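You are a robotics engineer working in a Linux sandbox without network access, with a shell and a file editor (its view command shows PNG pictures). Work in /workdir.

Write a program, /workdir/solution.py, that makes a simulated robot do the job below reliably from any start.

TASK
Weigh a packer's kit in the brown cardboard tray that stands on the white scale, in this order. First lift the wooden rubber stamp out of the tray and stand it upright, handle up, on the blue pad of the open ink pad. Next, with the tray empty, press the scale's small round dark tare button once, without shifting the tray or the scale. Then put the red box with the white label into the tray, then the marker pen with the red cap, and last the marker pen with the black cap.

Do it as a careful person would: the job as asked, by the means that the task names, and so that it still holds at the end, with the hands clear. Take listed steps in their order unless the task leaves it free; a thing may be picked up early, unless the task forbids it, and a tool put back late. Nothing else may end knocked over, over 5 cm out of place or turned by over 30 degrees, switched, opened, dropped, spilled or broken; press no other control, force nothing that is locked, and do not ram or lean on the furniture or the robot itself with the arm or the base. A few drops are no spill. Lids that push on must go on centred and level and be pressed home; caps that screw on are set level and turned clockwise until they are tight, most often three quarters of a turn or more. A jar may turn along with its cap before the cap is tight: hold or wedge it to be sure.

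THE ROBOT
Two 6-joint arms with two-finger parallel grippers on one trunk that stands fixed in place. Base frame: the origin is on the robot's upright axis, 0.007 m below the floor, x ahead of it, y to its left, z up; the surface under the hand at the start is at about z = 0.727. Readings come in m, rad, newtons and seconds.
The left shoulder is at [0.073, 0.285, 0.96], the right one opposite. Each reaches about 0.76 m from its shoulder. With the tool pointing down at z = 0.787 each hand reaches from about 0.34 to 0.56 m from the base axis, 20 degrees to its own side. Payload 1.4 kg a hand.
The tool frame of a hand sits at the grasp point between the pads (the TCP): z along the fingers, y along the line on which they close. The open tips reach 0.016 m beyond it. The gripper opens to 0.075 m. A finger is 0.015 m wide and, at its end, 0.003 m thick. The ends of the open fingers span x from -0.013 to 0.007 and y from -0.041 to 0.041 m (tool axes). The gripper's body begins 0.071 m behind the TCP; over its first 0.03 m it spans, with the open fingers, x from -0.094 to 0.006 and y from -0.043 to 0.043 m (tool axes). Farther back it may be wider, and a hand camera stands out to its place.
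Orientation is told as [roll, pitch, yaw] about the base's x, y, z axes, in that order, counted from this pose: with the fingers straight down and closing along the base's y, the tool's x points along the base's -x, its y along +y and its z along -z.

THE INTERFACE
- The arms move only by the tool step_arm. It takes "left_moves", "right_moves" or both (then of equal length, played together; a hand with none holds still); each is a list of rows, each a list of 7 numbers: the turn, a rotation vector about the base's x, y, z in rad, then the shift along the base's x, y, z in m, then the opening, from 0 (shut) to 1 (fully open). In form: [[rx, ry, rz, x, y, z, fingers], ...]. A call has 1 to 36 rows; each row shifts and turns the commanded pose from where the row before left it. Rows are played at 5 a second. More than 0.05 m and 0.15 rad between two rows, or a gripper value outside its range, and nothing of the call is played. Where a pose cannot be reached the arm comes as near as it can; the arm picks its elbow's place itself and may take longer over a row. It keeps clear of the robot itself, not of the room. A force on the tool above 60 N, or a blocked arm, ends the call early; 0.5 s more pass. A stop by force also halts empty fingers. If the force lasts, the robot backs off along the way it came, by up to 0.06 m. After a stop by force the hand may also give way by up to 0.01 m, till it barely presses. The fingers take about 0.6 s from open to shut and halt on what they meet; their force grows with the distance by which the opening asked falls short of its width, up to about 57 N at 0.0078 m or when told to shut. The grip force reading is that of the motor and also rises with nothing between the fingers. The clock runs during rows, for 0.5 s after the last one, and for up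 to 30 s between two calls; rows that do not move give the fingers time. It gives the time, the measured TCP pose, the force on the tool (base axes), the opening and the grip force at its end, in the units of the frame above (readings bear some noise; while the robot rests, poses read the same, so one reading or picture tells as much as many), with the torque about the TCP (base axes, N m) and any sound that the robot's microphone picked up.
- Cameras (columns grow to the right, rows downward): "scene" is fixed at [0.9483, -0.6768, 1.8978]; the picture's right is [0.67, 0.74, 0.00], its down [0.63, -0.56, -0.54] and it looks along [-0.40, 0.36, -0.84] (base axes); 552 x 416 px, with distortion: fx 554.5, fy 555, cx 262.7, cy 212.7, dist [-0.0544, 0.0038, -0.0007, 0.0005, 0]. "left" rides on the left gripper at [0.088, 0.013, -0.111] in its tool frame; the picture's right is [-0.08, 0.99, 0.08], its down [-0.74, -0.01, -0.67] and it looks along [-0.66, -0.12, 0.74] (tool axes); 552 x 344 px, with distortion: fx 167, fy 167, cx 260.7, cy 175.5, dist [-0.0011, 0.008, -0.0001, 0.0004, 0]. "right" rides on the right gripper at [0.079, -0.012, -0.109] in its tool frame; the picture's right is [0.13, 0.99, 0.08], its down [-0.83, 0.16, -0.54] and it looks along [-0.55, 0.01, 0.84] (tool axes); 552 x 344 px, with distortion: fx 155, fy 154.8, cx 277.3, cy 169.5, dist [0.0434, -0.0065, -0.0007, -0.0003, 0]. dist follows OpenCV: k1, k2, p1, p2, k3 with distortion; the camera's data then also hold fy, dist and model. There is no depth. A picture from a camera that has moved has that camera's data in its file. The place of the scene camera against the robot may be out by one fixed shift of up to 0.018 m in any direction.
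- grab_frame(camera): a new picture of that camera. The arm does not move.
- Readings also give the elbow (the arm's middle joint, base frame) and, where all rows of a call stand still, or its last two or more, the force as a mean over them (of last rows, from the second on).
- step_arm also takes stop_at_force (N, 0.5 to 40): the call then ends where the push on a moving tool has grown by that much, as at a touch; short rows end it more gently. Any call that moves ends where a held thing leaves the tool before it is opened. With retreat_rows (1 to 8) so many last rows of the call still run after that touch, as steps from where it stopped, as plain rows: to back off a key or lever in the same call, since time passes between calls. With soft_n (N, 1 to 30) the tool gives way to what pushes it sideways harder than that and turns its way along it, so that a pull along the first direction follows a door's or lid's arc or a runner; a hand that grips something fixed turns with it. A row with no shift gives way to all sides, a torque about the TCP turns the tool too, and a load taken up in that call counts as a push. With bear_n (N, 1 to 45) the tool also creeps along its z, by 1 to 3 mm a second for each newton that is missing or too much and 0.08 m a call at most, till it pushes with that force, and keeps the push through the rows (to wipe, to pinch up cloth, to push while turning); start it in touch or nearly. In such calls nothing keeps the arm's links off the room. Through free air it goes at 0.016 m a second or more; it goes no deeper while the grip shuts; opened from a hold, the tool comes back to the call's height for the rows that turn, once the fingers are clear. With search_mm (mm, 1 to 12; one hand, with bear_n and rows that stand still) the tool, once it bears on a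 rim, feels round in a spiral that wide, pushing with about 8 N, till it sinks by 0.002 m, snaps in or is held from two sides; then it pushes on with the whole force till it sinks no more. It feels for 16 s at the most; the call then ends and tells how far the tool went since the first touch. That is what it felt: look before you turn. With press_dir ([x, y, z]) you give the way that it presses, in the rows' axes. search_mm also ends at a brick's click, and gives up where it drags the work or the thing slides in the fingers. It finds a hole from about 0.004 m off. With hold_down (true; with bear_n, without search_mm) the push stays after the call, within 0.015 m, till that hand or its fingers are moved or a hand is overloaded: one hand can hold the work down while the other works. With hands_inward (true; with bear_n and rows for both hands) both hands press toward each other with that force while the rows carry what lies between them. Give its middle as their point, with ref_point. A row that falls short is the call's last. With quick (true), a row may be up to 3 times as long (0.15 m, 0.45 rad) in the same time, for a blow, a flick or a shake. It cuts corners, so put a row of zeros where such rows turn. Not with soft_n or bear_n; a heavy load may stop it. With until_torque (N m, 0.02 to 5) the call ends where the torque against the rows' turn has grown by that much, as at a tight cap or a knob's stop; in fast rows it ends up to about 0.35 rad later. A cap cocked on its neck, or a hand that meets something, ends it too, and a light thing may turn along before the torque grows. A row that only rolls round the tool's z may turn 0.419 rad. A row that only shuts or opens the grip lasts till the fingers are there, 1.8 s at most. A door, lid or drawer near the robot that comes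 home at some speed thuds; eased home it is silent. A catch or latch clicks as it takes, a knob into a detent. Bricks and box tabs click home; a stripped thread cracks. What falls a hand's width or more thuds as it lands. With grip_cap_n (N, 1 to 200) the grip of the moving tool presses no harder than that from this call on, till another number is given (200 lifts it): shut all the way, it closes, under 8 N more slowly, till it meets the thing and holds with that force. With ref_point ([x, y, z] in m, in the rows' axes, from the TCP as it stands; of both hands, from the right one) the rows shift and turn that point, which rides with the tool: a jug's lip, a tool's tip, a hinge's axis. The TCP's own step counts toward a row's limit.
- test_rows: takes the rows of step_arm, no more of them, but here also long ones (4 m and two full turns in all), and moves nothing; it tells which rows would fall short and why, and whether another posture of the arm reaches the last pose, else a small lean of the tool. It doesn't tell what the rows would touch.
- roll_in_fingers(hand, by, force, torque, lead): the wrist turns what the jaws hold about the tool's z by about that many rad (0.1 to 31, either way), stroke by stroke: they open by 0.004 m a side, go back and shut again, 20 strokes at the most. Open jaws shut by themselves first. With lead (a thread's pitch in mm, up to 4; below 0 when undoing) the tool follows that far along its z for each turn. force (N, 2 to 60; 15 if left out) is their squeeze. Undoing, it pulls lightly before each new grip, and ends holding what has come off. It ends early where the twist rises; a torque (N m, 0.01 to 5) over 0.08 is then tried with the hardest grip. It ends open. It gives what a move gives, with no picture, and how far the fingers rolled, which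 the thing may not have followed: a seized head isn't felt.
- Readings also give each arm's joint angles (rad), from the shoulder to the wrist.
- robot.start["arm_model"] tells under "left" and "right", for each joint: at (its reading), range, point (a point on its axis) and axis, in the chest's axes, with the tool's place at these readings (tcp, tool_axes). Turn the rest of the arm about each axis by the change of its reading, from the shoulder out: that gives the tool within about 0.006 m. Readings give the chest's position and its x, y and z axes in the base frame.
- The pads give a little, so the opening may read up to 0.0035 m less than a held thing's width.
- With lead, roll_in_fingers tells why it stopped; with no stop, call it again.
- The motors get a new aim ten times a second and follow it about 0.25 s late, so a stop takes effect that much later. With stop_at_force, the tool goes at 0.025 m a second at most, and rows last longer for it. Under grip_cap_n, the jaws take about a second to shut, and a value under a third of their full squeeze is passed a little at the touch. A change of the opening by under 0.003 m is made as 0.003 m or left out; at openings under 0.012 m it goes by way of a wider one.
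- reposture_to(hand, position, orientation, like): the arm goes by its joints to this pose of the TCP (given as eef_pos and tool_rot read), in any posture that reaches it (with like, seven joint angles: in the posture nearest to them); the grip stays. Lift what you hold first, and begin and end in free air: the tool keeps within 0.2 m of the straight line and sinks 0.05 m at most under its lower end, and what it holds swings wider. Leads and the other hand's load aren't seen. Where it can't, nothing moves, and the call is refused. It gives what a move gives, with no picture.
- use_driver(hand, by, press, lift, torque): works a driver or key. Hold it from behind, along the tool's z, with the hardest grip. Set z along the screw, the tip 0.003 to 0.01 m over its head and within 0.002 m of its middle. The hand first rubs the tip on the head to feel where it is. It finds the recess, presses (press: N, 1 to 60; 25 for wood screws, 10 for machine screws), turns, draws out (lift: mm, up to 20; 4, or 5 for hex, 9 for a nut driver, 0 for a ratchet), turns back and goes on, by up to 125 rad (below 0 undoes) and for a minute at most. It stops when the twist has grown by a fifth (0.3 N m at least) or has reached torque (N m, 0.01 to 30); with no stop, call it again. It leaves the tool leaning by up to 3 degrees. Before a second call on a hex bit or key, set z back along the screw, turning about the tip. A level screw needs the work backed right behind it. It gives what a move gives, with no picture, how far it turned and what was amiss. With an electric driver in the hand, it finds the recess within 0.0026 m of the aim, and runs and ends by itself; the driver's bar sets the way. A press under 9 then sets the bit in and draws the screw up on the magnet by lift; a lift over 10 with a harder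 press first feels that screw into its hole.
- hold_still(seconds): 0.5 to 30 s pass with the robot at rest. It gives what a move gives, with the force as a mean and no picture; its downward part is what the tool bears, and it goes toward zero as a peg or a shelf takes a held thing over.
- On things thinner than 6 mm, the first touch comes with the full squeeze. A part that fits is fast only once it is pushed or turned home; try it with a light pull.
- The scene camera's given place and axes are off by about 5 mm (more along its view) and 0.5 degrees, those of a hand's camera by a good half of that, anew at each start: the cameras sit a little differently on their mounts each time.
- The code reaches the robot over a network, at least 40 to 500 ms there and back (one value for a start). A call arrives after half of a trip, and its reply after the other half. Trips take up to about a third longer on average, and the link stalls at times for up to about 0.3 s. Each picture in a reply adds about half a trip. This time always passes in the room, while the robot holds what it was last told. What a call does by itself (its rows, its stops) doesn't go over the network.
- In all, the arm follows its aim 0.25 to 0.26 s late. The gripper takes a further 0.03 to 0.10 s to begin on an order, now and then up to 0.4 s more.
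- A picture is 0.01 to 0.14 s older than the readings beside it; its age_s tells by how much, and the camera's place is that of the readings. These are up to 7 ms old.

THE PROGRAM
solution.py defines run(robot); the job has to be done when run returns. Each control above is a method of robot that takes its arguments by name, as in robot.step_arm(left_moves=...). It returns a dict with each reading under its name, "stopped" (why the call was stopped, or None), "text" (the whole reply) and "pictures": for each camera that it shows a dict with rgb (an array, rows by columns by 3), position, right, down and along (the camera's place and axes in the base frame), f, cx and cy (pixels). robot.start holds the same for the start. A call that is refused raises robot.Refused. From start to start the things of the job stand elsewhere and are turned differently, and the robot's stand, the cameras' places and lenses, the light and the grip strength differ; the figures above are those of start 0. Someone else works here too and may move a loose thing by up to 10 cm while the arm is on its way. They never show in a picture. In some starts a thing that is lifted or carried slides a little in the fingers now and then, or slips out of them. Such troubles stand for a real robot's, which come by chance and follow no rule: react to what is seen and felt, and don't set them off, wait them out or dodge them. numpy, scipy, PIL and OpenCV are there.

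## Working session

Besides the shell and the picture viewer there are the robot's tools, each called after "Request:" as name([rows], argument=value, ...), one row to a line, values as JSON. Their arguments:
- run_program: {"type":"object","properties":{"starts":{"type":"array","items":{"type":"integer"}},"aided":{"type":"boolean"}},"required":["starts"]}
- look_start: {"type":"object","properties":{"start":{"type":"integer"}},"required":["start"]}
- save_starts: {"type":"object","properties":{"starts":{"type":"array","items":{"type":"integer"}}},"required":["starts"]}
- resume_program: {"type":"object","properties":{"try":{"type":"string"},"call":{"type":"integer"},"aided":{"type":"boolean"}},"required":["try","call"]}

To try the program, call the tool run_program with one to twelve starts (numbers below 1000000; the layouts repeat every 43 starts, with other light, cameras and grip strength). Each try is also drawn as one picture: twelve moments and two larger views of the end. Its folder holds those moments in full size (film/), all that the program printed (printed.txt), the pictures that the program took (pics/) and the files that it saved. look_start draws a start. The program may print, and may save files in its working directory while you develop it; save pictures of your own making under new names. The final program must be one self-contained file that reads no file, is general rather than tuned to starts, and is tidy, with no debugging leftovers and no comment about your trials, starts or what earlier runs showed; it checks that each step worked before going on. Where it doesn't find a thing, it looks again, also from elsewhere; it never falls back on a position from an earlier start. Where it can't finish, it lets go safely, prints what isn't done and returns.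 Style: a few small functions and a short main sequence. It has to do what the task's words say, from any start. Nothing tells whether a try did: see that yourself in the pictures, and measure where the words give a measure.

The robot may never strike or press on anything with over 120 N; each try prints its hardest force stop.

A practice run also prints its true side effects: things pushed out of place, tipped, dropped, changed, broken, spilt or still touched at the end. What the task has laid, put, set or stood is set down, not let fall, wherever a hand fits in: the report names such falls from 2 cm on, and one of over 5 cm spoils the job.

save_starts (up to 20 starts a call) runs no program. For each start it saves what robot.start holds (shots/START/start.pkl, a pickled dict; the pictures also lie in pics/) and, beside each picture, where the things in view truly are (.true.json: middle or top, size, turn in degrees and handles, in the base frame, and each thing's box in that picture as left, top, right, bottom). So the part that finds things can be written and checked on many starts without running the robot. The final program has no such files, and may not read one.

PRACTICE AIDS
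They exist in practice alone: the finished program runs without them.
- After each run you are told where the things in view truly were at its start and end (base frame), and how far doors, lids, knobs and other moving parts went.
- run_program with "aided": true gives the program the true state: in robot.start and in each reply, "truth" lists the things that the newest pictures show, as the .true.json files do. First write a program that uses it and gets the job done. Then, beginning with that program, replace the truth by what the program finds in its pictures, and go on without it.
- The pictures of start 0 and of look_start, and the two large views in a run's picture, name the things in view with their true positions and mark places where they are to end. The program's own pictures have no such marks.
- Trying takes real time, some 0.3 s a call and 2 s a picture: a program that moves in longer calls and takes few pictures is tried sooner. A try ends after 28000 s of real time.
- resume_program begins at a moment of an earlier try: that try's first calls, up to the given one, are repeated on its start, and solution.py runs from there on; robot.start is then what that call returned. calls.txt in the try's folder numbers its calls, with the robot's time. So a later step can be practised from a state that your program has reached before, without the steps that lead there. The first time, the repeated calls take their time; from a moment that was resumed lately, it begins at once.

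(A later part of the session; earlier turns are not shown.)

```bash
cd /workdir && cat src/c_view.py src/d_find.py
```

```text
# ---------------------------------------------------------------- seeing


def first_hits(eye, directions, things):
    """Distance and colour of the nearest of the things along each ray."""
    depth, colour = np.full(len(directions), np.inf), np.zeros(len(directions), int)
    for name, pose in things.items():
        origin, local = carried(inverse(pose), eye), directions @ pose[:3, :3]
        for part in SHAPES[name]:
            middle = part.points.mean(0)
            radius = np.linalg.norm(part.points - middle, axis=1).max()
            near = np.flatnonzero(local @ (middle - origin) >=
                                  np.sqrt(max(np.sum((middle - origin) ** 2) - radius ** 2, 0)))
            slope = local[near] @ part.planes[:, :3].T + 1e-12
            reach = -(part.planes[:, :3] @ origin + part.planes[:, 3]) / slope
            enter = np.where(slope < 0, reach, 0).max(1)
            hit = (enter < np.where(slope > 0, reach, np.inf).min(1)) & (enter < depth[near])
            depth[near[hit]], colour[near[hit]] = enter[hit], part.colour
    return depth, colour


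class View:
    """A picture with its lens; its pose is the camera's, and is improved by fitting."""

    def __init__(self, picture):
        axes = np.column_stack([picture["right"], picture["down"], picture["along"]])
        self.pose = pose_of(picture["position"], Rotation.from_matrix(axes).as_matrix())
        self.focal = np.array([picture["f"], picture.get("fy", picture["f"])])
        self.centre = np.array([picture["cx"], picture["cy"]])
        self.dist = picture.get("dist", np.zeros(5))
        self.image = np.asarray(picture["rgb"], np.float32)

    @property
    def eye(self):
        return self.pose[:3, 3]

    def project(self, points):
        local = carried(inverse(self.pose), points)
        x, y = np.moveaxis(local[..., :2] / np.maximum(local[..., 2:], 1e-4), -1, 0)
        k1, k2, p1, p2, k3 = self.dist
        r2 = np.minimum(x * x + y * y, 5.0)
        scale = 1 + r2 * (k1 + r2 * (k2 + r2 * k3)) + np.clip(2 * (p1 * y + p2 * x), -0.1, 0.1)
        return np.stack([x * scale + p2 * r2, y * scale + p1 * r2], -1) * self.focal + self.centre

    def shows(self, pixels):
        return ((pixels > 2) & (pixels < np.array(self.image.shape[1::-1]) - 3)).all(-1)

    def colours(self, pixels):
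        return cv2.remap(self.image, pixels.astype(np.float32), None, cv2.INTER_LINEAR,
                         borderMode=cv2.BORDER_REPLICATE)

    def balance(self, middle, things):
        """Scale the colours so that the bare table round a point reads (1, 1, 1)."""
        points = level_grid(middle, 0.3, 0.01).reshape(-1, 3)
        pixels = self.project(points)
        bare = self.shows(pixels) & np.isinf(first_hits(self.eye, unit(points - self.eye), things)[0])
        samples = self.colours(pixels[None, bare])[0] if bare.sum() > 50 else self.image.reshape(-1, 3)
        light = samples.sum(1)
        self.image = self.image / np.median(samples[light >= 0.55 * np.percentile(light, 80)], axis=0)


def level_grid(middle, reach, cell):
    steps = np.arange(-round(reach / cell), round(reach / cell) + 1) * cell
    x, y = np.meshgrid(steps, steps)
    return middle + np.dstack([x, y, 0 * x])


def part_outline(view, corners):
    """Points spread along a convex part's silhouette, with the outward direction at each."""
    local = carried(inverse(view.pose), corners)
    flat = (local[:, :2] / np.maximum(local[:, 2:], 0.005) * view.focal).astype(np.float32)
    ring = cv2.convexHull(flat, returnPoints=False)[:, 0]
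    ring = np.append(ring, ring[0])
    travelled = np.append(0, np.cumsum(np.linalg.norm(np.diff(flat[ring], axis=0), axis=1).clip(0, 300)))
    marks = np.arange(1, travelled[-1], 2.5)
    edge = np.searchsorted(travelled, marks) - 1
    start, along = corners[ring[edge]], np.diff(corners[ring], axis=0)[edge]
    points = start + along * ((marks - travelled[edge]) / np.diff(travelled)[edge])[:, None]
    outward = unit(np.cross(along, points - view.eye))
    return points, outward * np.sign(np.sum(outward * (points - corners.mean(0)), 1))[:, None]


def visible_edges(view, name, things):
    """A thing's unhidden colour borders: points, outward directions, inner and outer colours, trust."""
    outlines = [part_outline(view, carried(things[name], part.points)) for part in SHAPES[name]]
    points, outward = (np.vstack(column) for column in zip(*outlines))
    trust = np.repeat([part.trust for part in SHAPES[name]], [len(p) for p, _ in outlines])
    distance = np.linalg.norm(points - view.eye, axis=1)
    pixel = outward * distance[:, None] / view.focal[0]
    probes = np.vstack([points + step * pixel for step in (-2, -0.3, 0.3, 2)])
    depth, colour = (a.reshape(4, -1) for a in first_hits(view.eye, unit(probes - view.eye), things))
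    keep = ((colour[0] == colour[1]) & (colour[1] != colour[2]) & (colour[2] == colour[3])
            & (depth[2] > distance - 0.004) & (trust > 0) & view.shows(view.project(points)))
    return points[keep], outward[keep], PALETTE[colour[1, keep]], PALETTE[colour[2, keep]], trust[keep]


def hue(colours):
    """How much redder than green, and how much greener than blue, balanced colours are."""
    tint = -np.diff(np.log(colours + 0.02), axis=-1)
    return tint / np.maximum(np.linalg.norm(tint, axis=-1, keepdims=True) / 0.7, 1)


def edge_misses(view, name, things, reach):
    """How many pixels outward each border is really seen, and pixels per metre of its motion."""
    points, outward, inner, outer, trust = visible_edges(view, name, things)
    if not len(points):
        return points, outward, trust, trust
    pixels = view.project(points)
    along = unit(view.project(points + 1e-4 * unit(np.cross(outward, points - view.eye))) - pixels)
    moved = (view.project(points + 1e-4 * outward) - pixels) / 1e-4
    across = moved - along * np.sum(moved * along, 1, keepdims=True)
    steps = np.arange(-reach - 3, reach + 3.1, 0.5)
    profile = view.colours(pixels[:, None] + steps[:, None] * unit(across)[:, None])
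    contrast = inner - outer
    key = contrast - 0.85 * contrast.mean(1, keepdims=True)  # shade changes brightness, not hue
    level = np.einsum("nsc,nc->ns", profile, key / np.sum(key * contrast, 1, keepdims=True))
    fall = -gaussian_filter1d(level, 1.5, order=1, mode="nearest")
    wrong_hue = sum(np.sum((np.roll(hue(profile), side, 1) - hue(colour)[:, None]) ** 2, -1)
                    for side, colour in ((4, inner), (-4, outer)))
    likely = np.minimum(1.5 * np.exp(-wrong_hue / 0.15), 1)
    rows = np.arange(len(points))
    best = np.argmax((np.tanh(fall / 0.2) * likely * np.exp(-0.5 * (steps / reach) ** 2))[:, 4:-4], 1) + 4
    for _ in range(2):
        best += np.argmax([fall[rows, best + k] for k in (-1, 0, 1)], 0) - 1
    before, peak, after = (fall[rows, best + k] for k in (-1, 0, 1))
    miss = steps[best] + np.clip(0.25 * (after - before) / (2 * peak - before - after + 1e-9), -0.5, 0.5)
    light = np.clip(profile[rows, best].sum(1) / (inner + outer).sum(1) * 2.5, 0.4, 1)
    sharp = np.clip(peak / (0.06 * light) - 0.2, 0, 1) * (peak >= np.maximum(before, after))
    weight = trust * likely[rows, best] * sharp
    return points, outward * np.linalg.norm(across, axis=1, keepdims=True), miss, weight

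def fit(view, things, groups, reaches):
    """Move groups of things until their borders match the picture.

    Each group is (names, frame, spread): how far, in degrees and millimetres along the frame's
    axes, it may plausibly have moved. Returns the moved things and each group's motion.
    """
    stiffness = np.concatenate([np.multiply(spread, [np.pi / 180] * 3 + [1e-3] * 3) for *_, spread in groups]) ** -2
    twists, moved = np.zeros(len(stiffness)), dict(things)
    members = [name for name in things if any(name in names for names, *_ in groups)]
    for reach in reaches:
        rows = []
        for name in members:
            points, gain, miss, weight = edge_misses(view, name, moved, reach)
            slopes = [np.hstack([np.cross(points - frame[:3, 3], gain) @ frame[:3, :3], gain @ frame[:3, :3]])
                      * (name in names) for names, frame, _ in groups]
            rows.append((np.hstack(slopes), miss, weight))
        slope, miss, weight = (np.concatenate(column) for column in zip(*rows))
        step = np.zeros(len(twists))
        for _ in range(5):
            weighted = slope.T * weight / (1 + (4 * (miss - slope @ step) / reach) ** 2)
            step = np.linalg.solve(weighted @ slope + np.diag(stiffness), weighted @ miss - stiffness * twists)
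        twists += step
        motions = [frame @ twisted(np.eye(4), twist) @ inverse(frame)
                   for (_, frame, _), twist in zip(groups, twists.reshape(-1, 6))]
        moved = dict(things)
        for (names, *_), motion in zip(groups, motions):
            moved.update({name: motion @ moved[name] for name in names})
    return moved, motions


def ramp(value, zero, one):
    return np.clip((value - zero) / (one - zero), 0, 1)


def presence(view, name, things):
    """From 0 to 1: whether a thing should make a difference to the picture, and its colours show there."""
    points = core(name, things[name])
    points = points[view.shows(view.project(points))]
    if not len(points):
        return 0.0
    (depth, colour), (other_depth, other_colour) = (
        first_hits(view.eye, unit(points - view.eye), group) for group in ({name: things[name]}, without(things, name)))
    colour *= (depth < other_depth) & (colour != other_colour)
    hues = hue(view.colours(view.project(points)[None])[0])
    wrong = [np.sum((np.median(hues[colour == index], 0) - hue(PALETTE[index])) ** 2)
             for index in range(1, len(PALETTE)) if np.sum(colour == index) > 8]
    return ramp(np.mean(colour > 0), 0.1, 0.35) * ramp(max(wrong, default=0), 0.3, 0.12)


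def agreement(view, name, things):
    """The share of a thing's borders that the picture bears out; low if it is mostly hidden."""
    shown, whole = (visible_edges(view, name, group)[-1] for group in (things, {name: things[name]}))
    _, _, miss, weight = edge_misses(view, name, things, 3)
    share = np.sum(weight * (abs(miss) < 1.3)) / max(shown.sum(), 0.45 * whole.sum(), 1)
    return share * len(shown) / (len(shown) + 4) * (presence(view, name, things) if name in TO_CARRY else 1)


def likeness(colours):
    """For each named colour, a map from 0 to 1 of how much the balanced pixels look like it."""
    (warm, yellow), light = np.moveaxis(hue(colours), -1, 0), np.log(colours.mean(-1) + 0.02)
    neutral = ramp(np.maximum(abs(warm), abs(yellow - 0.05)), 0.3, 0.15)
    brown = ramp(warm, 0.08, 0.16) * ramp(warm, 0.65, 0.5) * ramp(yellow, 0.15, 0.27)
    near_brown = cv2.GaussianBlur(brown, None, 6)
    above_brown = light - cv2.GaussianBlur(light * brown, None, 6) / (near_brown + 1e-3)
    bright = np.maximum(ramp(light + 2 * yellow, -0.1, 0.4), ramp(near_brown, 0.1, 0.2) * ramp(above_brown, 0.2, 0.6))
    return {"white": neutral * bright,
            "dark": neutral * (1 - bright) * ramp(light, -0.25, -0.65),
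            "red": ramp(warm, 0.35, 0.6) * ramp(yellow, 0.5, 0.3),
            "blue": ramp(yellow, -0.15, -0.3) * ramp(warm, 0, -0.15),
            "brown": brown,
            "wood": brown * ramp(above_brown, -0.1, 0.2),
            "shaded wood": brown * ramp(above_brown, 0.2, -0.1)}


def search(view, name, start, others, reach, turns, cell=0.0025):
    """Slide and turn a thing level about a starting pose; gives the best match's score and pose."""
    middle = start[:3, 3]
    corners = carried(start, np.vstack([part.points for part in SHAPES[name]])) - view.eye
    shadow = corners * ((middle - view.eye)[2] / np.minimum(corners[:, 2:], -0.01)) + view.eye
    size = min(np.linalg.norm(shadow - middle, axis=1).max() + 0.02, 0.2)
    ground, patch = level_grid(middle, reach + size, cell), level_grid(middle, size, cell)
    pixels, rays = view.project(ground), (ground - view.eye).reshape(-1, 3)
    unhidden = first_hits(view.eye, unit(rays), others)[0] * unit(rays)[:, 2] < corners[:, 2].max() + 0.002
    seen = view.shows(pixels) & unhidden.reshape(ground.shape[:2])
    evidence = {colour: np.float32((like - 0.4) * seen) for colour, like in likeness(view.colours(pixels)).items()}
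    rays, best = unit(patch - view.eye).reshape(-1, 3), (-1.0, start)
    for angle in turns:
        pose = twisted(start, np.array([0, 0, np.radians(angle), 0, 0, 0]))
        drawing = first_hits(view.eye, rays, {name: pose})[1].reshape(patch.shape[:2])
        scores, weights = [], []
        for colour in np.unique(drawing[drawing > 0]):
            inside = np.float32(drawing == colour)
            rim = cv2.dilate(inside, np.ones((7, 7))) - inside
            kernel = inside / inside.sum() - rim / max(rim.sum(), 1)
            scores.append(cv2.matchTemplate(evidence[COLOUR_NAMES[colour]], kernel, cv2.TM_CCORR))
            weights.append(inside.sum() ** 0.25)
        if scores:
            score = np.average(scores, axis=0, weights=weights)
            _, top, _, cells = cv2.minMaxLoc(score)
            if top > best[0]:
                best = top, shift(*(np.array(cells) - (len(score) - 1) / 2) * cell) @ pose
    return best
```

```bash
cd /workdir && cat src/e_kin.py src/f_hand.py
```

```text
# ---------------------------------------------------------------- the arm's geometry


class Linkage:
    """One arm: a swivel, three pitch joints in an upright plane, a side joint and a roll."""

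    def __init__(self, model, chest):
        points, at = np.array(model["point"]) + chest, model["at"]
        tool = pose_of(np.array(model["tcp"]) + chest, np.array(model["tool_axes"]).T)
        self.origin = np.append(points[0, :2], points[1, 2])
        self.shoulder = np.linalg.norm(points[1] - self.origin)
        wrist = points[6] + tool[:3, 2] * ((points[5] - points[6]) @ tool[:3, 2])
        self.wrist = carried(inverse(tool), wrist)
        links = np.diff([points[1], points[3], points[4], wrist], axis=0)
        self.lengths = np.linalg.norm(links, axis=1)
        self.crook = at[3] - np.arccos(unit(links[0]) @ unit(links[1]))
        self.limits = np.delete(model["range"], 2, axis=0)  # the third joint is rigid

    def posture(self, tools):
        """For each tool pose: its four attitude angles, the room (rad) to the joints' ends, and the joints."""
        across, fingers = tools[..., :3, 1], tools[..., :3, 2]
        wrist = tools[..., :3, 3] + tools[..., :3, :3] @ self.wrist - self.origin
        outward = unit(wrist * [1, 1, 0])
        normal = np.cross(UP, outward)
        swivel = np.arctan2(outward[..., 1], outward[..., 0])
        pitch = np.arctan2(np.sum(fingers * outward, -1), -fingers[..., 2])
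        side = np.arcsin(np.sum(fingers * normal, -1).clip(-1, 1))
        roll = np.arctan2(-np.sum(tools[..., :3, 0] * normal, -1), np.sum(across * normal, -1))
        upper, fore, last = self.lengths
        far = np.sum(wrist * outward, -1) - self.shoulder - last * np.sin(pitch)
        high = wrist[..., 2] + last * np.cos(pitch)
        stretch = (far ** 2 + high ** 2 - upper ** 2 - fore ** 2) / (2 * upper * fore)
        bend = np.arccos(stretch.clip(-1, 1))
        lean = np.arctan2(far, high) - np.arctan2(fore * np.sin(bend), upper + fore * np.cos(bend))
        elbow = bend + self.crook
        joints = np.stack([swivel, lean, elbow, np.pi - pitch - lean - elbow, np.pi / 2 + side, roll], -1)
        room = np.minimum(joints - self.limits[:, 0], self.limits[:, 1] - joints).min(-1)
        room = np.min([room, 1.5 * (0.995 - stretch), 1.9 - abs(swivel), 1.3 - abs(side), 3 * (far - 0.1)], axis=0)
        return np.stack([swivel, pitch, side, roll], -1), room, joints


def attitude(swivel, pitch, side, roll):
    return turn("ZYX", (swivel, -pitch, side)) @ turn("z", roll) @ FINGERS_DOWN



# ---------------------------------------------------------------- moving a hand

FULL_GAP = 0.075
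PLAY = np.radians([0.17, 0.65, 0.25, 0.12, 0.2, 0.17])  # how far each joint trails its command
TOUCH = 7.0  # newtons upward that the joints' friction does not explain


class Trouble(Exception):
    """A step did not go as it should."""


class Hand:
    """One hand. Its true pose is the motors' reading plus an error that its camera measures."""

    def __init__(self, robot, side):
        self.robot, self.side = robot, side
        self.arm = Linkage(robot.start["arm_model"][side], robot.start["chest position"])
        self.error, self.wound, self.opening = np.zeros(6), np.zeros(6), 1.0
        self.load = {}  # what it holds, with its pose in tool axes
        self.held_gap, self.heard = 0.0, ""
        self.read(robot.start)
        self.mount = self.given_mount = inverse(self.motors) @ View(robot.start["pictures"][side]).pose

    def read(self, reply):
        position, angles, self.gap, self.force = (
            reply[f"{self.side}_{key}"] for key in ("eef_pos", "tool_rot", "finger_gap", "force"))
        self.motors = shift(*position) @ turn("xyz", np.degrees(angles)) @ FINGERS_DOWN
        self.heard += str(reply.get("heard") or "")

    @property
    def pose(self):
        return twisted(self.motors, self.error)

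    def posture(self, tools):
        return self.arm.posture(twisted(tools, -self.error))

    def path(self, start, end):
        """Poses along a straight line, turning the way that keeps the wrist within its range."""
        ends = np.array([start, end])
        ends = np.hstack([ends[:, :3, 3], np.degrees(self.arm.posture(ends)[0])])
        span = abs(ends[1] - ends[0])
        count = int(max(np.linalg.norm(span[:3]) / 0.02, span[3:].sum() / 6)) + 2
        return [shift(*point[:3]) @ attitude(*point[3:]) for point in np.linspace(*ends, count)]

    def parts(self):
        """All that rides with the hand, in base axes."""
        local = {"finger +": shift(y=self.gap / 2), "finger -": shift(y=-self.gap / 2), "palm": np.eye(4), **self.load}
        return {name: self.pose @ pose for name, pose in local.items()}

    def take_up_play(self, motors, twist):
        """Lengthen a step by what friction swallows in the joints that it reverses."""
        joints = self.arm.posture(np.array([motors, *(twisted(motors, 1e-4 * nudge) for nudge in np.eye(6))]))[2]
        gearing = (joints[1:] - joints[0]).T / 1e-4
        change = gearing @ twist
        extra = np.clip(np.sign(change) * PLAY - self.wound, -2 * abs(change), 2 * abs(change))
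        self.wound = np.clip(self.wound + change + extra, -PLAY, PLAY)
        return twist + np.linalg.pinv(gearing, 1e-3) @ extra

    def play(self, twists, **options):
        """Play small steps and come to rest."""
        rows, motors = [], self.motors
        for twist in np.array([*twists, np.zeros(6)]):
            row = self.take_up_play(motors, twist)
            row /= max(np.linalg.norm(row[:3]) / 0.149, np.linalg.norm(row[3:]) / 0.049, 1)
            rows.append([*row.tolist(), self.opening])
            motors = twisted(motors, twist)
        for first in range(0, len(rows), 36):
            reply = self.robot.step_arm(**{f"{self.side}_moves": rows[first:first + 36]}, **options)
            self.read(reply)
            if reply["stopped"] or self.load and self.gap < self.held_gap - 0.006:
                raise Trouble(reply["stopped"] or "the load is slipping out of the fingers")
            if any("out of reach" in key for key in reply):
                break

    def follow(self, poses):
        self.play([twist_between(a, b) for a, b in zip([self.pose, *poses], poses)])

    def step(self, twist):
        count = int(max(np.linalg.norm(twist[:3]) / 0.07, np.linalg.norm(twist[3:]) / 0.01)) + 1
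        self.play([np.divide(twist, count)] * count)

    def creep(self, goal, tolerance=0.0015, leeway=0.0015):
        """Close in on a pose, within a tolerance sideways and a leeway in height; end at a touch below."""
        for _ in range(9):
            miss = twist_between(self.pose, goal)
            arrived = np.linalg.norm(miss[:5] * (0.06, 0.06, 0.06, 1, 1)) < tolerance and abs(miss[5]) < leeway
            if arrived or miss[5] < 0 and self.force[2] > TOUCH:
                break
            miss[5] = max(miss[5], min(0.6 * miss[5], -4 * leeway))
            self.step(miss)

    def set_fingers(self, gap, sink=0.0, **options):
        self.opening = min(gap / FULL_GAP, 1.0)
        self.play([(0, 0, 0, 0, 0, -sink / 4)] * 4, **options)
        self.wait_for_fingers()

    def wait_for_fingers(self):
        for _ in range(10):
            gap = self.gap
            self.read(self.robot.hold_still(seconds=0.5))
            if abs(self.gap - gap) < 0.0005:
                break
```

```bash
cd /workdir && cat src/g_bench.py
```

```text
# ---------------------------------------------------------------- keeping track of the things

# How far a fit may move things: degrees about x, y, z and millimetres along them.
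CAMERA = (3, 3, 4, 12, 12, 12)
SCENE = (0.5, 0.5, 4, 12, 12, 12)
LENS = (0.17, 0.17, 0.17, 2.5, 2.5, 2.5)
STILL = (0.01, 0.01, 2, 3, 3, 0.01)
SLID = (0.01, 0.01, 10, 20, 20, 0.01)
LOOSE = (10, 10, 10, 20, 20, 15)
GRIPPED = (3, 15, 3, 10, 1.5, 10)

# The poses in which a thing can rest on a level surface, the usual one first.
RESTS = {"tray": [shift(z=0.018)], "scale": [shift(z=0.018)], "ink pad": [shift(z=0.014)],
         "box": [shift(z=0.0175), shift(z=0.0175) @ turn("y", 180),
                 shift(z=0.035) @ turn("y", 90), shift(z=0.035) @ turn("y", -90)],
         "red pen": [shift(z=0.009)], "black pen": [shift(z=0.009)],
         "stamp": [shift(z=0.039), shift(z=0.015) @ turn("x", 88), shift(z=0.023) @ turn("y", 106)]}
TRAY_FLOOR = 0.004
SEEN, CLEARLY_SEEN = 0.45, 0.8  # share of a thing's borders that must show for it to count as seen


def level_frame(pose):
    return shift(*pose[:3, 3])


def has_room(name, pose, things):
    return name not in TO_CARRY or clearance(core(name, shift(z=0.004) @ pose), without(things, name)) > 0


def locate(view, name, start, others, reach):
    rough = search(view, name, start, others, reach, range(0, 360, 15), 0.004)[1]
    return search(view, name, rough, others, 0.02, range(0, 360, 10))[1]


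def surface_under(spot, things, table):
    """The point on which a thing would come to lie at a spot; pens roll aside."""
    firm = {name: pose for name, pose in things.items() if "pen" not in name}
    sky = np.append(spot[:2], table + 1)
    rays = unit(level_grid(-UP, 0.005, 0.005).reshape(-1, 3))
    return sky - UP * min(np.median(first_hits(sky, rays, firm)[0]), 1)


def settled(name, pose, things, table):
    """The pose in which a thing comes to rest if it is let go, and does not tumble."""
    rest = max(RESTS[name], key=lambda rest: rest[2, :3] @ pose[2, :3])
    (a, b), (c, d) = (pose @ inverse(rest))[:2, :2]
    return shift(*surface_under(pose[:3, 3], things, table)) @ turn("z", np.degrees(np.arctan2(c - b, a + d))) @ rest


def comb(view, name, things, others, table):
    """Search patch by patch round a thing's last place, on whatever surface is there; gives the best poses."""
    spots = [surface_under(spot, without(things, name), table)
             for spot in level_grid(things[name][:3, 3], 0.06, 0.03).reshape(-1, 3)]
    found = [search(view, name, shift(*spot) @ rest, others, 0.018, range(0, 360, 12), 0.003)
             for spot, rest in product(spots, RESTS[name])]
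    return [pose for _, pose in sorted(found, key=lambda match: -match[0]) if has_room(name, pose, things)][:8]


def rolled_apart(things, name):
    """Where the pens lie after the black one was let go on the red one: side by side, either way round."""
    red, black = things.get("red pen"), things.get("black pen")
    if name != "black pen" or np.linalg.norm((black - red)[:2, 3]) > 0.03:
        return []
    aside = 0.0095 * np.cross(UP, black[:3, 0])
    return [{name: shift(*offset) @ black, "red pen": pose_of(black[:3, 3] - offset, red[:3, :3])}
            for offset in (aside, -aside)]


def refit_load(view, hand, name, things):
    """Where a held thing is, allowing that it may have slid or swung in the fingers."""
    believed, score = hand.parts()[name], agreement(view, name, things)
    choices = [(SEEN, believed), (score, things[name])]
    for swing, slide in product(range(-80, 81, 20), (0, -0.012, 0.012)) if score < 0.6 else ():
        guess = hand.pose @ turn("y", swing) @ shift(slide, 0, 0.003) @ hand.load[name]
        moved = fit(view, {**things, name: guess}, [([name], hand.pose, GRIPPED)], (16, 10, 6, 4, 3, 2))[0]
        choices.append((agreement(view, name, moved) - 0.1, moved[name]))
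    return max(choices, key=lambda choice: choice[0])[1]


class Bench:
    """The robot's hands and what it believes about the things in front of it."""

    def __init__(self, robot):
        self.robot = robot
        self.hands = [Hand(robot, side) for side in ("left", "right")]
        self.active = self.hands[0]
        self.table = 0.72  # only fixes the scale of the first picture; the hands measure their height over it
        self.things, self.handled = {}, set()

    def obstacles(self, hand, name=None):
        return {**without(self.things, name), "table": shift(z=self.table - 0.005),
                "trunk": shift(*(self.robot.start["chest position"] + hand.error[3:]))}

    def view(self, hand=None):
        camera = hand.side if hand else "scene"
        view = View(self.robot.grab_frame(camera=camera)["pictures"][camera])
        if hand:
            hand.motors = view.pose @ inverse(hand.given_mount)
            view.pose = hand.pose @ hand.mount
        middle = view.eye + view.pose[:3, 2] * (self.table - view.eye[2]) / min(view.pose[2, 2], -0.7)
        if self.things:
            middle[:2] = np.mean([pose[:2, 3] for pose in self.things.values()], 0)
        view.balance(np.array([*middle[:2], self.table]), {**self.things, **(hand.parts() if hand else {})})
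        return view, middle

    def survey(self):
        """Find all things afresh with the scene camera; gives the names of those in doubt."""
        self.things = things = {}
        view, middle = self.view()
        for name in ("tray", "ink pad", "box", "red pen", "black pen"):
            things[name] = locate(view, name, shift(0.45, middle[1], self.table) @ RESTS[name][0], things, 0.6)
            things = fit(view, things, [([name], level_frame(things[name]), SLID)], (4, 3, 2))[0]
        tray = things["tray"]
        things = max((fit(view, {**things, "scale": tray @ turn("z", yaw)}, [(["scale"], tray, SLID)], (4, 3, 2))[0]
                      for yaw in (0, 180)), key=lambda guess: agreement(view, "scale", guess))
        along_view = pose_of(tray[:3, 3], Rotation.align_vectors([unit(tray[:3, 3] - view.eye)], [UP])[0].as_matrix())
        groups = [([name], level_frame(pose), SLID) for name, pose in things.items()]
        things, motions = fit(view, things, groups + [(list(things), along_view, (0.01,) * 5 + (50,))], (3, 2, 2))
        self.table += motions[-1][2, 3]
        self.known_top = ConvexHull([pose[:2, 3] for pose in things.values()]).equations
        self.things = {**things, "stamp": things["tray"] @ shift(z=TRAY_FLOOR) @ RESTS["stamp"][0]}
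        return [name for name in things if agreement(view, name, self.things) < 0.5]

    def match(self, view, hand, name, guess, offset):
        """Fit the camera to a picture and then each thing a little, from a guess at both.

        Gives the fit's merit, each thing's agreement, the things as the camera would have them,
        and the motion of the whole room that stands for the camera's error.
        """
        things = {other: offset @ pose for other, pose in {**self.things, **guess}.items()}
        groups = [([held], hand.pose, GRIPPED) for held in hand.load] if hand else []
        groups += [(list(things), level_frame(hand.pose if hand else things["tray"]), CAMERA if hand else SCENE)]
        moved, (*_, rough) = fit(view, {**things, **(hand.parts() if hand else {})}, groups, (20, 12, 8) if hand else (8,))
        raised = carried(shift(z=0.006) @ things[name], skin(name))
        leaning = name in self.handled and clearance(raised, without(things, name)) < 0.005
        spreads = {**dict.fromkeys(things, STILL), name: LOOSE if leaning and hand else SLID}
        groups = [([other], level_frame(moved[other]), spread) for other, spread in spreads.items()] + groups
        moved, (*_, fine) = fit(view, moved, groups, (10, 6, 4, 3, 2, 2) if hand else (5, 3, 2, 2))
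        motion, scores = fine @ rough @ offset, {other: agreement(view, other, moved) for other in moved}
        scores[name] *= has_room(name, moved[name], {other: moved[other] for other in things})
        scores[name] *= 0.8 if np.linalg.norm((moved[name] - motion @ self.things[name])[:3, 3]) > 0.025 else 1
        tilt = np.degrees(np.linalg.norm(motion[:2, 2]))
        return sum(np.square(list(scores.values()))) + scores[name] - (tilt / 12) ** 2, scores, moved, motion

    def adopt_best(self, view, hand, name, guesses, offsets):
        """Try guesses until one fits well, and take over what the best shows; gives the thing's agreement."""
        results = []
        for guess, offset in product(guesses, offsets):
            results.append(self.match(view, hand, name, guess, offset))
            if results[-1][1][name] > CLEARLY_SEEN:
                break
        _, scores, moved, motion = max(results, key=lambda result: result[0])
        seen = {other: inverse(motion) @ moved[other] for other in self.things if scores[other] > SEEN}
        if hand:
            hand.load = {held: inverse(hand.pose) @ refit_load(view, hand, held, moved) for held in hand.load}
            if hand.gap > FULL_GAP - 0.002:
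                lens = fit(view, moved, [(list(hand.parts()), view.pose, LENS)], (8, 5, 3, 2, 2))[1][0]
                hand.mount = inverse(lens @ hand.pose) @ view.pose
        if seen:
            self.things.update(seen)
            view.pose = inverse(motion) @ view.pose
        if hand:
            hand.error = twist_between(hand.motors, view.pose @ inverse(hand.mount))
        return scores[name]

    def look(self, hand, name, reach=0.13):
        """Update the things from a new picture (no hand: the scene's); True if it shows the named one."""
        view, was = self.view(hand)[0], self.things[name]
        offsets = [shift(x, y) for x, y in ((0, 0), (0.018, 0), (-0.018, 0), (0, 0.018), (0, -0.018))]
        score = self.adopt_best(view, hand, name, [{}, *rolled_apart(self.things, name)], offsets)
        others = {**without(self.things, name), **(hand.parts() if hand else {})}
        if score < CLEARLY_SEEN:
            rests = RESTS[name] if name in self.handled else RESTS[name][:1]
            found = [locate(view, name, shift(*was[:2, 3], self.table) @ rest, others, reach) for rest in rests]
            if score < SEEN and name in TO_CARRY:
                found += comb(view, name, self.things, others, self.table)
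            score = self.adopt_best(view, hand, name, [{}, *({name: pose} for pose in found)], offsets[:1])
        return score > SEEN

    def see(self, hand, name):
        if not self.look(hand, name):
            raise Trouble(f"the {hand.side} hand's camera does not show the {name}")
```

```bash
cd /workdir && cat src/h_plan.py
```

```text
# ---------------------------------------------------------------- choosing grips, places and ways

HOVER = 0.06


def grips(name):
    """The ways to hold a thing, each as (cost, tool pose in the thing's axes)."""
    if name == "stamp":
        return [(abs(pitch) / 30 + 3 * (depth < 0),
                 shift(z=0.0235) @ turn("ZY", (yaw, pitch)) @ FINGERS_DOWN @ shift(max(depth, 0), 0, depth))
                for yaw, pitch, depth in product(range(0, 360, 15), range(-70, 71, 10), (0.004, -0.005))]
    if name == "box":
        return [(abs(pitch) / 15, turn("YZ", (face, yaw)) @ shift(z=height - 0.013) @ on_tips(pitch))
                for face, height in ((0, 0.0175), (180, 0.0175), (90, 0.03), (-90, 0.03))
                for yaw, pitch in product((90, -90), range(-25, 36, 5))]
    depths = {side: min((8 - 11 * abs(np.sin(np.radians(side)))) / np.cos(np.radians(side)), 7) / 1000
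              for side in (0, 12, -12, 24, -24, 34, -34, 42, -42)}  # the table stops the lower finger
    return [(abs(pitch) / 20 + (side / 14) ** 2 + abs(along) / 0.02,
             shift(x=along) @ turn("ZX", (yaw, side)) @ shift(z=-depths[side]) @ on_tips(pitch))
            for along, yaw, side, pitch in product((0, -0.02, 0.02, -0.045, 0.045), (0, 180), depths, range(-20, 41, 10))]


def on_tips(pitch):
    """The hand pitched toward its camera side, with the lowest corner of its tips at height zero."""
    return turn("y", -pitch) @ FINGERS_DOWN @ shift(-0.007 * np.sign(pitch), 0, -0.016)


def strain(hand, tools):
    """How awkward each tool pose is; infinite where it, or the way up from it, is out of reach."""
    angles, room, _ = hand.posture(np.stack([tools, shift(z=HOVER) @ tools]))
    room = room.min(0)
    return np.where(room > 0.03, 0.3 / (abs(room) + 0.05), np.inf) + angles[0] ** 2 @ (0.5, 0.5, 1, 0.1)


def options(hand, costs, tools, points, obstacles):
    """The tool poses that are in reach and leave the points clear, as (cost, index), cheapest first."""
    costs = np.add(costs, strain(hand, tools))
    for index in np.argsort(costs)[:np.isfinite(costs).sum()]:
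        if clearance(carried(tools[index], points), obstacles) > 0.0009:
            yield costs[index], index


def best_pose(bench, name, choices, points):
    """The hand and the pose, of several (cost, pose) in a thing's axes, that go together best."""
    costs, poses = zip(*choices)
    offers = [(*next(options(hand, costs, bench.things[name] @ poses, points, bench.obstacles(hand)), (np.inf, 0)), hand)
              for hand in bench.hands]
    cost, index, hand = min(offers, key=lambda offer: offer[0])
    if np.isinf(cost):
        raise Trouble(f"no hand reaches the {name}")
    return hand, poses[index]


OPEN_GAP = {"stamp": FULL_GAP, "box": FULL_GAP, "red pen": 0.042, "black pen": 0.042}
NARROW_GAP = {"stamp": 0.048, "box": FULL_GAP, "red pen": 0.028, "black pen": 0.028}
RELEASE_GAP = {"stamp": 0.055, "box": FULL_GAP, "red pen": 0.023, "black pen": 0.023}


def best_release(bench, hand, name, hold, places):
    """The cost and the tool pose of the best way to set a held thing on one of the places."""
    if not places:
        return np.inf, None
    tools = np.array([pose for _, pose in places]) @ hold
    turning = np.linalg.norm(tools[:, :3, :3] - hand.pose[:3, :3], axis=(1, 2)) * bool(hand.load)
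    cost, index = next(options(hand, [cost for cost, _ in places] + turning, tools, hand_skin(RELEASE_GAP[name]),
                               bench.obstacles(hand, name)), (np.inf, 0))
    return cost, tools[index]


def best_grip(bench, name, places):
    """The hand and hold that best serve to pick a thing up for one of the places, if there are any."""
    costs, holds = (np.array(column) for column in zip(*grips(name)))
    least, best = np.inf, None
    for hand in bench.hands:
        for cost, index in options(hand, costs, bench.things[name] @ holds, hand_skin(NARROW_GAP[name]),
                                   bench.obstacles(hand, name)):
            if cost > least:
                break
            cost += best_release(bench, hand, name, holds[index], places)[0]
            if cost < least:
                least, best = cost, (hand, holds[index])
    return best


def route(bench, hand, goal):
    """The lowest way up, across and down to a pose that stays in reach and clear of all things."""
    points = np.vstack([hand_skin(hand.gap), *(carried(hold, skin(name)) for name, hold in hand.load.items())])
    obstacles = bench.obstacles(hand)
    trunk = {"trunk": shift(x=-0.012) @ obstacles.pop("trunk")}
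    for rise, drop in sorted(product(np.arange(0, 0.21, 0.025), repeat=2), key=sum):
        first, last = shift(z=rise) @ hand.pose, shift(z=drop) @ goal
        across = hand.path(first, last)
        if hand.posture(across[1:])[1].min() > 0 and all(
                clearance(carried(pose, points), obstacles) > 0.009 + 0.012 * (0 < index < len(across) - 1)
                and clearance(carried(pose, points), trunk) > 0 for index, pose in enumerate(across)):
            return [*hand.path(hand.pose, first), *across, *hand.path(last, goal)]
    raise Trouble(f"there is no clear way for the {hand.side} hand")


def places_on_pad(bench, name):
    """The stamp upright on the blue pad, about lengthwise."""
    return [(abs(askew) / 15, bench.things["ink pad"] @ turn("z", yaw + askew) @ RESTS[name][0])
            for yaw, askew in product((0, 180), range(-20, 21, 5))]


def places_by_wall(bench, name):
    """The box lengthwise in the tray, a finger's thickness from one wall."""
    return [(abs(tilt) / 3 + (15 - aside) / 3,
             bench.things["tray"] @ shift(0, side * aside / 1000, TRAY_FLOOR + abs(tilt) * 0.0006)
             @ turn("XZ", (tilt, yaw)) @ rest)
            for side, yaw, aside, tilt in product((1, -1), (90, -90), (15, 12, 9), (0, -5, 5, -10, 10))
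            for rest in RESTS[name]]


def places_beside_box(bench, name):
    """A pen lengthwise in the lane between the box and the tray's wall, the lower the better."""
    floor = bench.things["tray"] @ shift(z=TRAY_FLOOR) @ RESTS[name][0]
    box = carried(inverse(floor) @ bench.things["box"], skin("box"))[:, 1]
    lane = np.clip((box.max() + 0.0615 if box.mean() < 0 else box.min() - 0.0615) / 2, -0.046, 0.046)
    places = [((height / 12) ** 2 + abs(aside) / 5 + abs(tilt) / 6,
               floor @ shift(0, lane + aside / 1000, height / 1000) @ turn("y", tilt))
              for height, aside, tilt in product(range(6, 40, 3), (0, -3, 3), (0, -8, 8, -16, 16))]
    return [(cost + abs(roll) / 10, pose @ turn("ZX", (yaw, roll))) for cost, pose in places
            if clearance(carried(pose, skin(name)), without(bench.things, name)) > 0
            for yaw, roll in product((0, 180), (0, -12, 12, -24, 24))]


def places_on_table(bench, name):
    """Free spots among the things, from where a thing can be taken again with a better grip."""
    now = {**bench.things, **bench.active.parts()}[name][:3, 3]
    spots = level_grid(np.append(now[:2], bench.table), 0.4, 0.03).reshape(-1, 3)
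    spots = spots[(spots[:, :2] @ bench.known_top[:, :2].T + bench.known_top[:, 2]).max(1) < 0.01]
    stands = np.array([shift(*spot) @ turn("z", yaw) for spot, yaw in product(spots, range(0, 360, 30))])
    tools = stands[:, None] @ [turn("z", yaw) @ on_tips(0) for yaw in (0, 90, 180, 270)]
    costs = np.min([np.sort(strain(hand, tools))[:, 1] + 5 * np.linalg.norm(bench.things["tray"][:3, 3] - hand.arm.origin)
                    for hand in bench.hands], 0) + 5 * np.linalg.norm(stands[:, :3, 3] - now, axis=1)
    return [(cost + 8 * (rest is not RESTS[name][0]), stand @ rest)
            for cost, stand in zip(costs, stands) if np.isfinite(cost) for rest in RESTS[name]
            if clearance(carried(stand @ rest, skin(name)), without(bench.things, name)) > 0.03]
```

```bash
cd /workdir && cat src/i_job.py; cat dev/tail.py dev/build.sh
```

```text
# ---------------------------------------------------------------- the steps of the job

GOALS = {"stamp": (places_on_pad, "ink pad"), "box": (places_by_wall, "tray"),
         "red pen": (places_beside_box, "tray"), "black pen": (places_beside_box, "tray")}
SQUEEZE = {"stamp": 25, "box": 6, "red pen": 14, "black pen": 14}  # newtons; the box is a light carton
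WIDTHS = {"stamp": (0.03,), "box": (0.069, 0.034), "red pen": (0.017,), "black pen": (0.017,)}
BUTTON = shift(-0.056, 0.112, 0.002)
TRIES = 7


def park(bench, *hands):
    for hand in hands:
        rest = shift(0.29, 0.46 if hand.side == "left" else -0.46, bench.table + 0.25) @ FINGERS_DOWN
        if np.linalg.norm((rest - hand.pose)[:3, 3]) > 0.05:
            hand.follow(route(bench, hand, rest))


def travel(bench, hand, goal):
    park(bench, *(other for other in bench.hands if other is not hand))
    bench.active = hand
    if not hand.load and hand.opening < 1:
        hand.set_fingers(FULL_GAP, grip_cap_n=200)
    hand.follow(route(bench, hand, goal))
    hand.creep(goal, 0.01, 0.015)


def look_from_above(bench, name):
    back_to_level = inverse(bench.things[name]) @ level_frame(bench.things[name])
    choices = [(abs(pitch) / 15, back_to_level @ turn("z", yaw) @ on_tips(pitch) @ shift(-0.03, 0, -0.12))
               for yaw, pitch in product(range(0, 360, 30), range(-15, 61, 15))]
    hand, pose = best_pose(bench, name, choices, hand_skin(FULL_GAP))
    travel(bench, hand, bench.things[name] @ pose)
    return bench.look(hand, name, 0.2)


def find(bench, name):
    """Look for a thing from the working hand, from straight above, and with the scene camera."""
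    if bench.look(bench.active, name) or look_from_above(bench, name):
        return
    park(bench, *bench.hands)
    if not any(bench.look(camera, name, 0.5) for camera in (None, *bench.hands)):
        raise Trouble(f"the {name} is not to be seen")


def take_stock(bench):
    if bench.survey():
        park(bench, *bench.hands)
        for name in bench.survey():
            find(bench, name)
    for hand in bench.hands:
        bench.look(hand, "tray")


def hover_over(bench, name):
    """Bring the best hand over a thing, choosing again if the thing turns out to lie elsewhere."""
    for _ in range(4):
        planned = bench.things[name]
        grip = best_grip(bench, name, GOALS[name][0](bench, name)) or best_grip(bench, name, places_on_table(bench, name))
        if not grip:
            raise Trouble(f"no hand can take the {name}")
        hand, hold = grip
        travel(bench, hand, shift(z=HOVER + 0.02) @ planned @ hold)
        bench.see(hand, name)
        change = abs(twist_between(planned, bench.things[name]))
        if change[:3].max() < 0.2 and change[3:].max() < 0.02 and np.isfinite(strain(hand, bench.things[name] @ hold)):
            return hand, hold
    raise Trouble(f"the {name} does not stay in place")


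def straddle(hand, grasp):
    """The box barely fits: lower one finger beside it, lean on it, then bring the other one down."""
    tip = shift(0, FULL_GAP / 2, 0.016)
    tilted = grasp @ tip @ turn("x", 11) @ inverse(tip)
    outward = grasp[:3, 1]
    hand.creep(shift(*(0.006 * outward + 0.025 * UP)) @ tilted, 0.003, 0.005)
    hand.creep(shift(*(0.006 * outward + 0.005 * UP)) @ tilted, 0.003, 0.002)
    hand.creep(shift(*(-0.005 * outward + 0.005 * UP)) @ tilted, 0.002, 0.002)
    return shift(*(-0.007 * outward)) @ grasp


def pick(bench, name):
    hand, hold = hover_over(bench, name)
    grasp, others = bench.things[name] @ hold, without(bench.things, name)
    hand.opening = max([gap for gap in np.linspace(NARROW_GAP[name], OPEN_GAP[name], 5)
                        if clearance(carried(grasp, hand_skin(gap)), others) > 0.003], default=NARROW_GAP[name]) / FULL_GAP
    hand.creep(shift(z=0.035) @ grasp, 0.004, 0.005)
    bench.see(hand, name)
    grasp = bench.things[name] @ hold
    if (abs(twist_between(hand.pose, grasp)) > (0.25, 0.25, 0.25, 0.012, 0.012, 0.06)).any():
        raise Trouble(f"the {name} has moved")
    sink = max(bench.table + 0.001 - carried(grasp, hand_skin(hand.gap))[:, 2].min(), 0)
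    bench.handled.add(name)
    hand.creep(straddle(hand, grasp) if name == "box" else shift(z=sink) @ grasp, 0.002)
    if (hand.pose - grasp)[2, 3] > sink + 0.007:
        raise Trouble(f"the fingers did not get down round the {name}")
    hand.set_fingers(0, sink, grip_cap_n=SQUEEZE[name])
    if min(abs(hand.gap - width) for width in WIDTHS[name]) > 0.005:
        raise Trouble(f"the fingers missed the {name}")
    hand.load, hand.held_gap = {name: inverse(hand.pose) @ bench.things.pop(name)}, hand.gap
    hand.load[name][1, 3] = 0
    hand.step((0, 0, 0, 0, 0, 0.03))
    return hand


def let_go(bench, hand, gap):
    for name, hold in hand.load.items():
        bench.things[name] = settled(name, hand.pose @ hold, bench.things, bench.table)
    hand.load = {}
    hand.set_fingers(gap)
    start = hand.pose
    for height in (0.012, 0.03, HOVER):
        if hand.posture(shift(z=height) @ start)[1] > 0:
            hand.creep(shift(z=height) @ start, 0.008, 0.008)


def put(bench, hand, places, support=None):
    """Set the held thing down, looking again at it and at its place on the way down."""
    name, = hand.load

    def release_pose():
        cost, tool = best_release(bench, hand, name, inverse(hand.load[name]), places(bench, name))
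        if np.isinf(cost):
            raise Trouble(f"the {name} cannot be set down as it is held")
        return tool

    goal, seen = release_pose(), not support
    for height in (HOVER + 0.01, 0.054, 0.034, 0.015):
        if height > HOVER or np.linalg.norm(twist_between(hand.pose, goal)[:5] * (0.1, 0.1, 0.1, 1, 1)) > 0.03:
            travel(bench, hand, shift(z=HOVER + 0.01) @ goal)
        if height < HOVER:
            hand.creep(shift(z=height) @ goal, 0.002, 0.004)
        seen |= bench.look(hand, support or "tray")
        if not seen:
            raise Trouble(f"the {hand.side} hand's camera does not show the {support}")
        goal = release_pose()
    hand.creep(shift(z=-0.002) @ goal, 0.002)
    let_go(bench, hand, RELEASE_GAP[name])


def free_hand(bench):
    """Set down on the table whatever the working hand still holds, and lift the hand clear."""
    hand = bench.active
    hand.wait_for_fingers()
    hand.held_gap = hand.gap
    if hand.load and hand.gap > 0.008:
        spots = places_on_table(bench, *hand.load)
        try:
            return put(bench, hand, lambda *_: spots)
        except Trouble as trouble:
            print(f"Lowering the load where it is: {trouble}")
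            hand.held_gap = 0
            hand.wait_for_fingers()
        for _ in range(30):
            if hand.load and hand.gap > 0.008 and hand.force[2] < TOUCH:
                hand.step((0, 0, 0, 0, 0, -0.006))
    let_go(bench, hand, hand.gap + 0.015)


def has_arrived(bench, name):
    local = inverse(bench.things[GOALS[name][1]]) @ bench.things[name]
    extent = abs(carried(local, skin(name))).max(0)
    if name == "stamp":
        return local[2, 2] > 0.98 and (extent < (0.05, 0.031, 0.088)).all()
    return (extent[:2] < (0.078, 0.068)).all() and local[2, 3] < 0.052


def bring(bench, name):
    """Take a thing to its place and see that it is there, trying again after a miss or a slip."""
    for _ in range(TRIES):
        try:
            put(bench, pick(bench, name), *GOALS[name])
        except Trouble as trouble:
            print(f"While bringing the {name}: {trouble}")
            free_hand(bench)
        find(bench, name)
        if has_arrived(bench, name):
            return
    raise Trouble(f"the {name} has not got to the {GOALS[name][1]}")


def press_tare(bench):
    """Press the button with shut fingers, a little deeper at each step, until it clicks."""
    choices = [(abs(pitch) / 15 + abs(side) / 8, BUTTON @ shift(z=0.005) @ turn("ZX", (yaw, side)) @ on_tips(pitch))
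               for yaw, side, pitch in product(range(0, 360, 15), (0, -10, 10, -20, 20), (0, 10, 20, 30))]
    stout = np.vstack([hand_skin(0.02) + (x, 0, 0.007) for x in (-0.012, 0.008)])
    hand, pose = best_pose(bench, "scale", choices, stout[stout[:, 2] < -0.01])
    hand.heard = ""
    for _ in range(3):
        travel(bench, hand, shift(z=HOVER + 0.015) @ bench.things["scale"] @ pose)
        bench.see(hand, "scale")
        hand.set_fingers(0, grip_cap_n=10)
        hand.creep(shift(z=0.02) @ bench.things["scale"] @ pose, 0.003, 0.005)
        bench.see(hand, "scale")
        hand.creep(bench.things["scale"] @ pose)
        for _ in range(16):
            if "click" not in hand.heard and hand.force[2] < 2 * TOUCH:
                hand.step((0, 0, 0, 0, 0, -0.002))
        hand.creep(shift(z=HOVER) @ hand.pose, 0.01, 0.01)
        if "click" in hand.heard:
            return
    raise Trouble("the tare button did not click")


def check_all(bench):
    """With the hands clear, see that each thing is still in its place."""
    for name in GOALS:
        park(bench, *bench.hands)
        if bench.look(None, name) and not has_arrived(bench, name):
            if look_from_above(bench, name) and not has_arrived(bench, name):
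                bring(bench, name)


def run(robot):
    bench = Bench(robot)
    steps = {"find the things": lambda: take_stock(bench),
             "stand the stamp on the ink pad": lambda: bring(bench, "stamp"),
             "press the tare button": lambda: press_tare(bench),
             "put the box into the tray": lambda: bring(bench, "box"),
             "put the red pen into the tray": lambda: bring(bench, "red pen"),
             "put the black pen into the tray": lambda: bring(bench, "black pen"),
             "check the result": lambda: check_all(bench)}
    try:
        for label in list(steps):
            steps[label]()
            del steps[label]
    except (Trouble, robot.Refused) as trouble:
        print(f"Giving up: {trouble}")
        with suppress(Trouble, robot.Refused):
            free_hand(bench)
    with suppress(Trouble, robot.Refused):
        park(bench, *bench.hands)
    print("Not done: " + "; ".join(steps) if steps else "Done.")


# ======== development only
import copy, pickle, time, traceback
np.set_printoptions(suppress=True, precision=3, linewidth=200)
def _tw(t): return '['+' '.join('%.1f'%v for v in np.multiply(t,[57.3]*3+[1000]*3))+']'
def _ps(p): return '(%.0f %.0f %.0f|%.0f %.0f %.0f)'%(*(p[:3,3]*1000),*Rotation.from_matrix(p[:3,:3]).as_euler('ZYX',degrees=True))
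class _Rec:
    def __init__(s,robot): s.robot=robot; s.start=robot.start; s.log=[('start',None,robot.start)]; s.Refused=robot.Refused; s.n=0; s.t=0
    def __getattr__(s,k):
        def f(**a):
            r=getattr(s.robot,k)(**a); s.log.append((k,a,r)); s.n+=1; s.t=r.get('time_s',s.t)
            odd={k:v for k,v in r.items() if k=='heard' or 'reach' in k or (k=='stopped' and v)}
            if odd: print('   !',s.n,str(odd)[:260])
            return r
        return f
def _spy():
    g=globals()
    def wrap(owner,name,after):
        f=getattr(owner,name) if owner else g[name]
        def w(*a,**k):
            r=f(*a,**k); after(r,*a,**k); return r
        setattr(owner,name,w) if owner else g.update({name:w})
    M=[]; B=[]
    wrap(Bench,'match',lambda r,b,view,hand,name,*a:M.append((r,copy.copy(view))))
    def ab(r,*a):
        best=max(M,key=lambda m:m[0][0]); B.append((*best,'%d/%d'%([m is best for m in M].index(True),len(M)))); M.clear()
    wrap(Bench,'adopt_best',ab)
    def lk(r,b,hand,name,*a,**k):
        best,view,_=B[-1]
        print(b.robot.n,'look',hand and hand.side,name,r,*[x[2] for x in B],' '.join('%s%.2f'%(k[:3],v) for k,v in best[1].items() if v>0.1 and k[:3]!='fin'),_ps(b.things[name]),hand and 'err'+_tw(hand.error),*[_ps(p) for p in (hand.load.values() if hand else ())])
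        if '_SHOW' in g: g['_SHOW'](b.robot.n,view,best[2])
        B.clear()
    wrap(Bench,'look',lk)
    wrap(Hand,'creep',lambda r,h,goal,tol=.0015,lee=.0015:(lee<.0016 or np.linalg.norm(twist_between(h.pose,goal)[3:])>tol+lee) and print(h.robot.n,'  crept',_tw(twist_between(h.pose,goal)),'F',h.force))
    wrap(Hand,'set_fingers',lambda r,h,*a,**k:print(h.robot.n,'  fingers',h.gap,'F',h.force,'t',h.robot.t))
    wrap(None,'best_grip',lambda r,b,n,p:print(b.robot.n,'PLAN',n,r and (r[0].side,_ps(r[1]),np.degrees(r[0].posture(b.things[n]@r[1])[0]).round())))
    wrap(Bench,'survey',lambda r,b,*a:print('survey',r,b.table,{n:_ps(p) for n,p in b.things.items()}))
_spy(); _run=run
def run(robot):
    rec=_Rec(robot); t0=time.process_time()
    if '_SHOW' not in globals():
        import builtins; F=open('trace.txt','w',buffering=1)
        def pr(*a):
            builtins.print(*a,file=F)
            if isinstance(a[0],str) and not a[0].startswith(('survey','   !')): builtins.print(' '.join(map(str,a))[-300:])
        globals()['print']=pr
    try: _run(rec)
    except Exception: print(traceback.format_exc())
    finally:
        print('calls',rec.n,'robot time',rec.t,'cpu %.0f'%(time.process_time()-t0))
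        if '_SHOW' not in globals(): pickle.dump(rec.log,open('log.pkl','wb'))
#!/bin/bash
cd /workdir; if [ "$1" = final ]; then cat src/*.py > solution.py; else cat src/*.py dev/tail.py > solution.py; fi; python -m pyflakes solution.py 2>/dev/null; python -c "import solution"; rm -rf __pycache__
```

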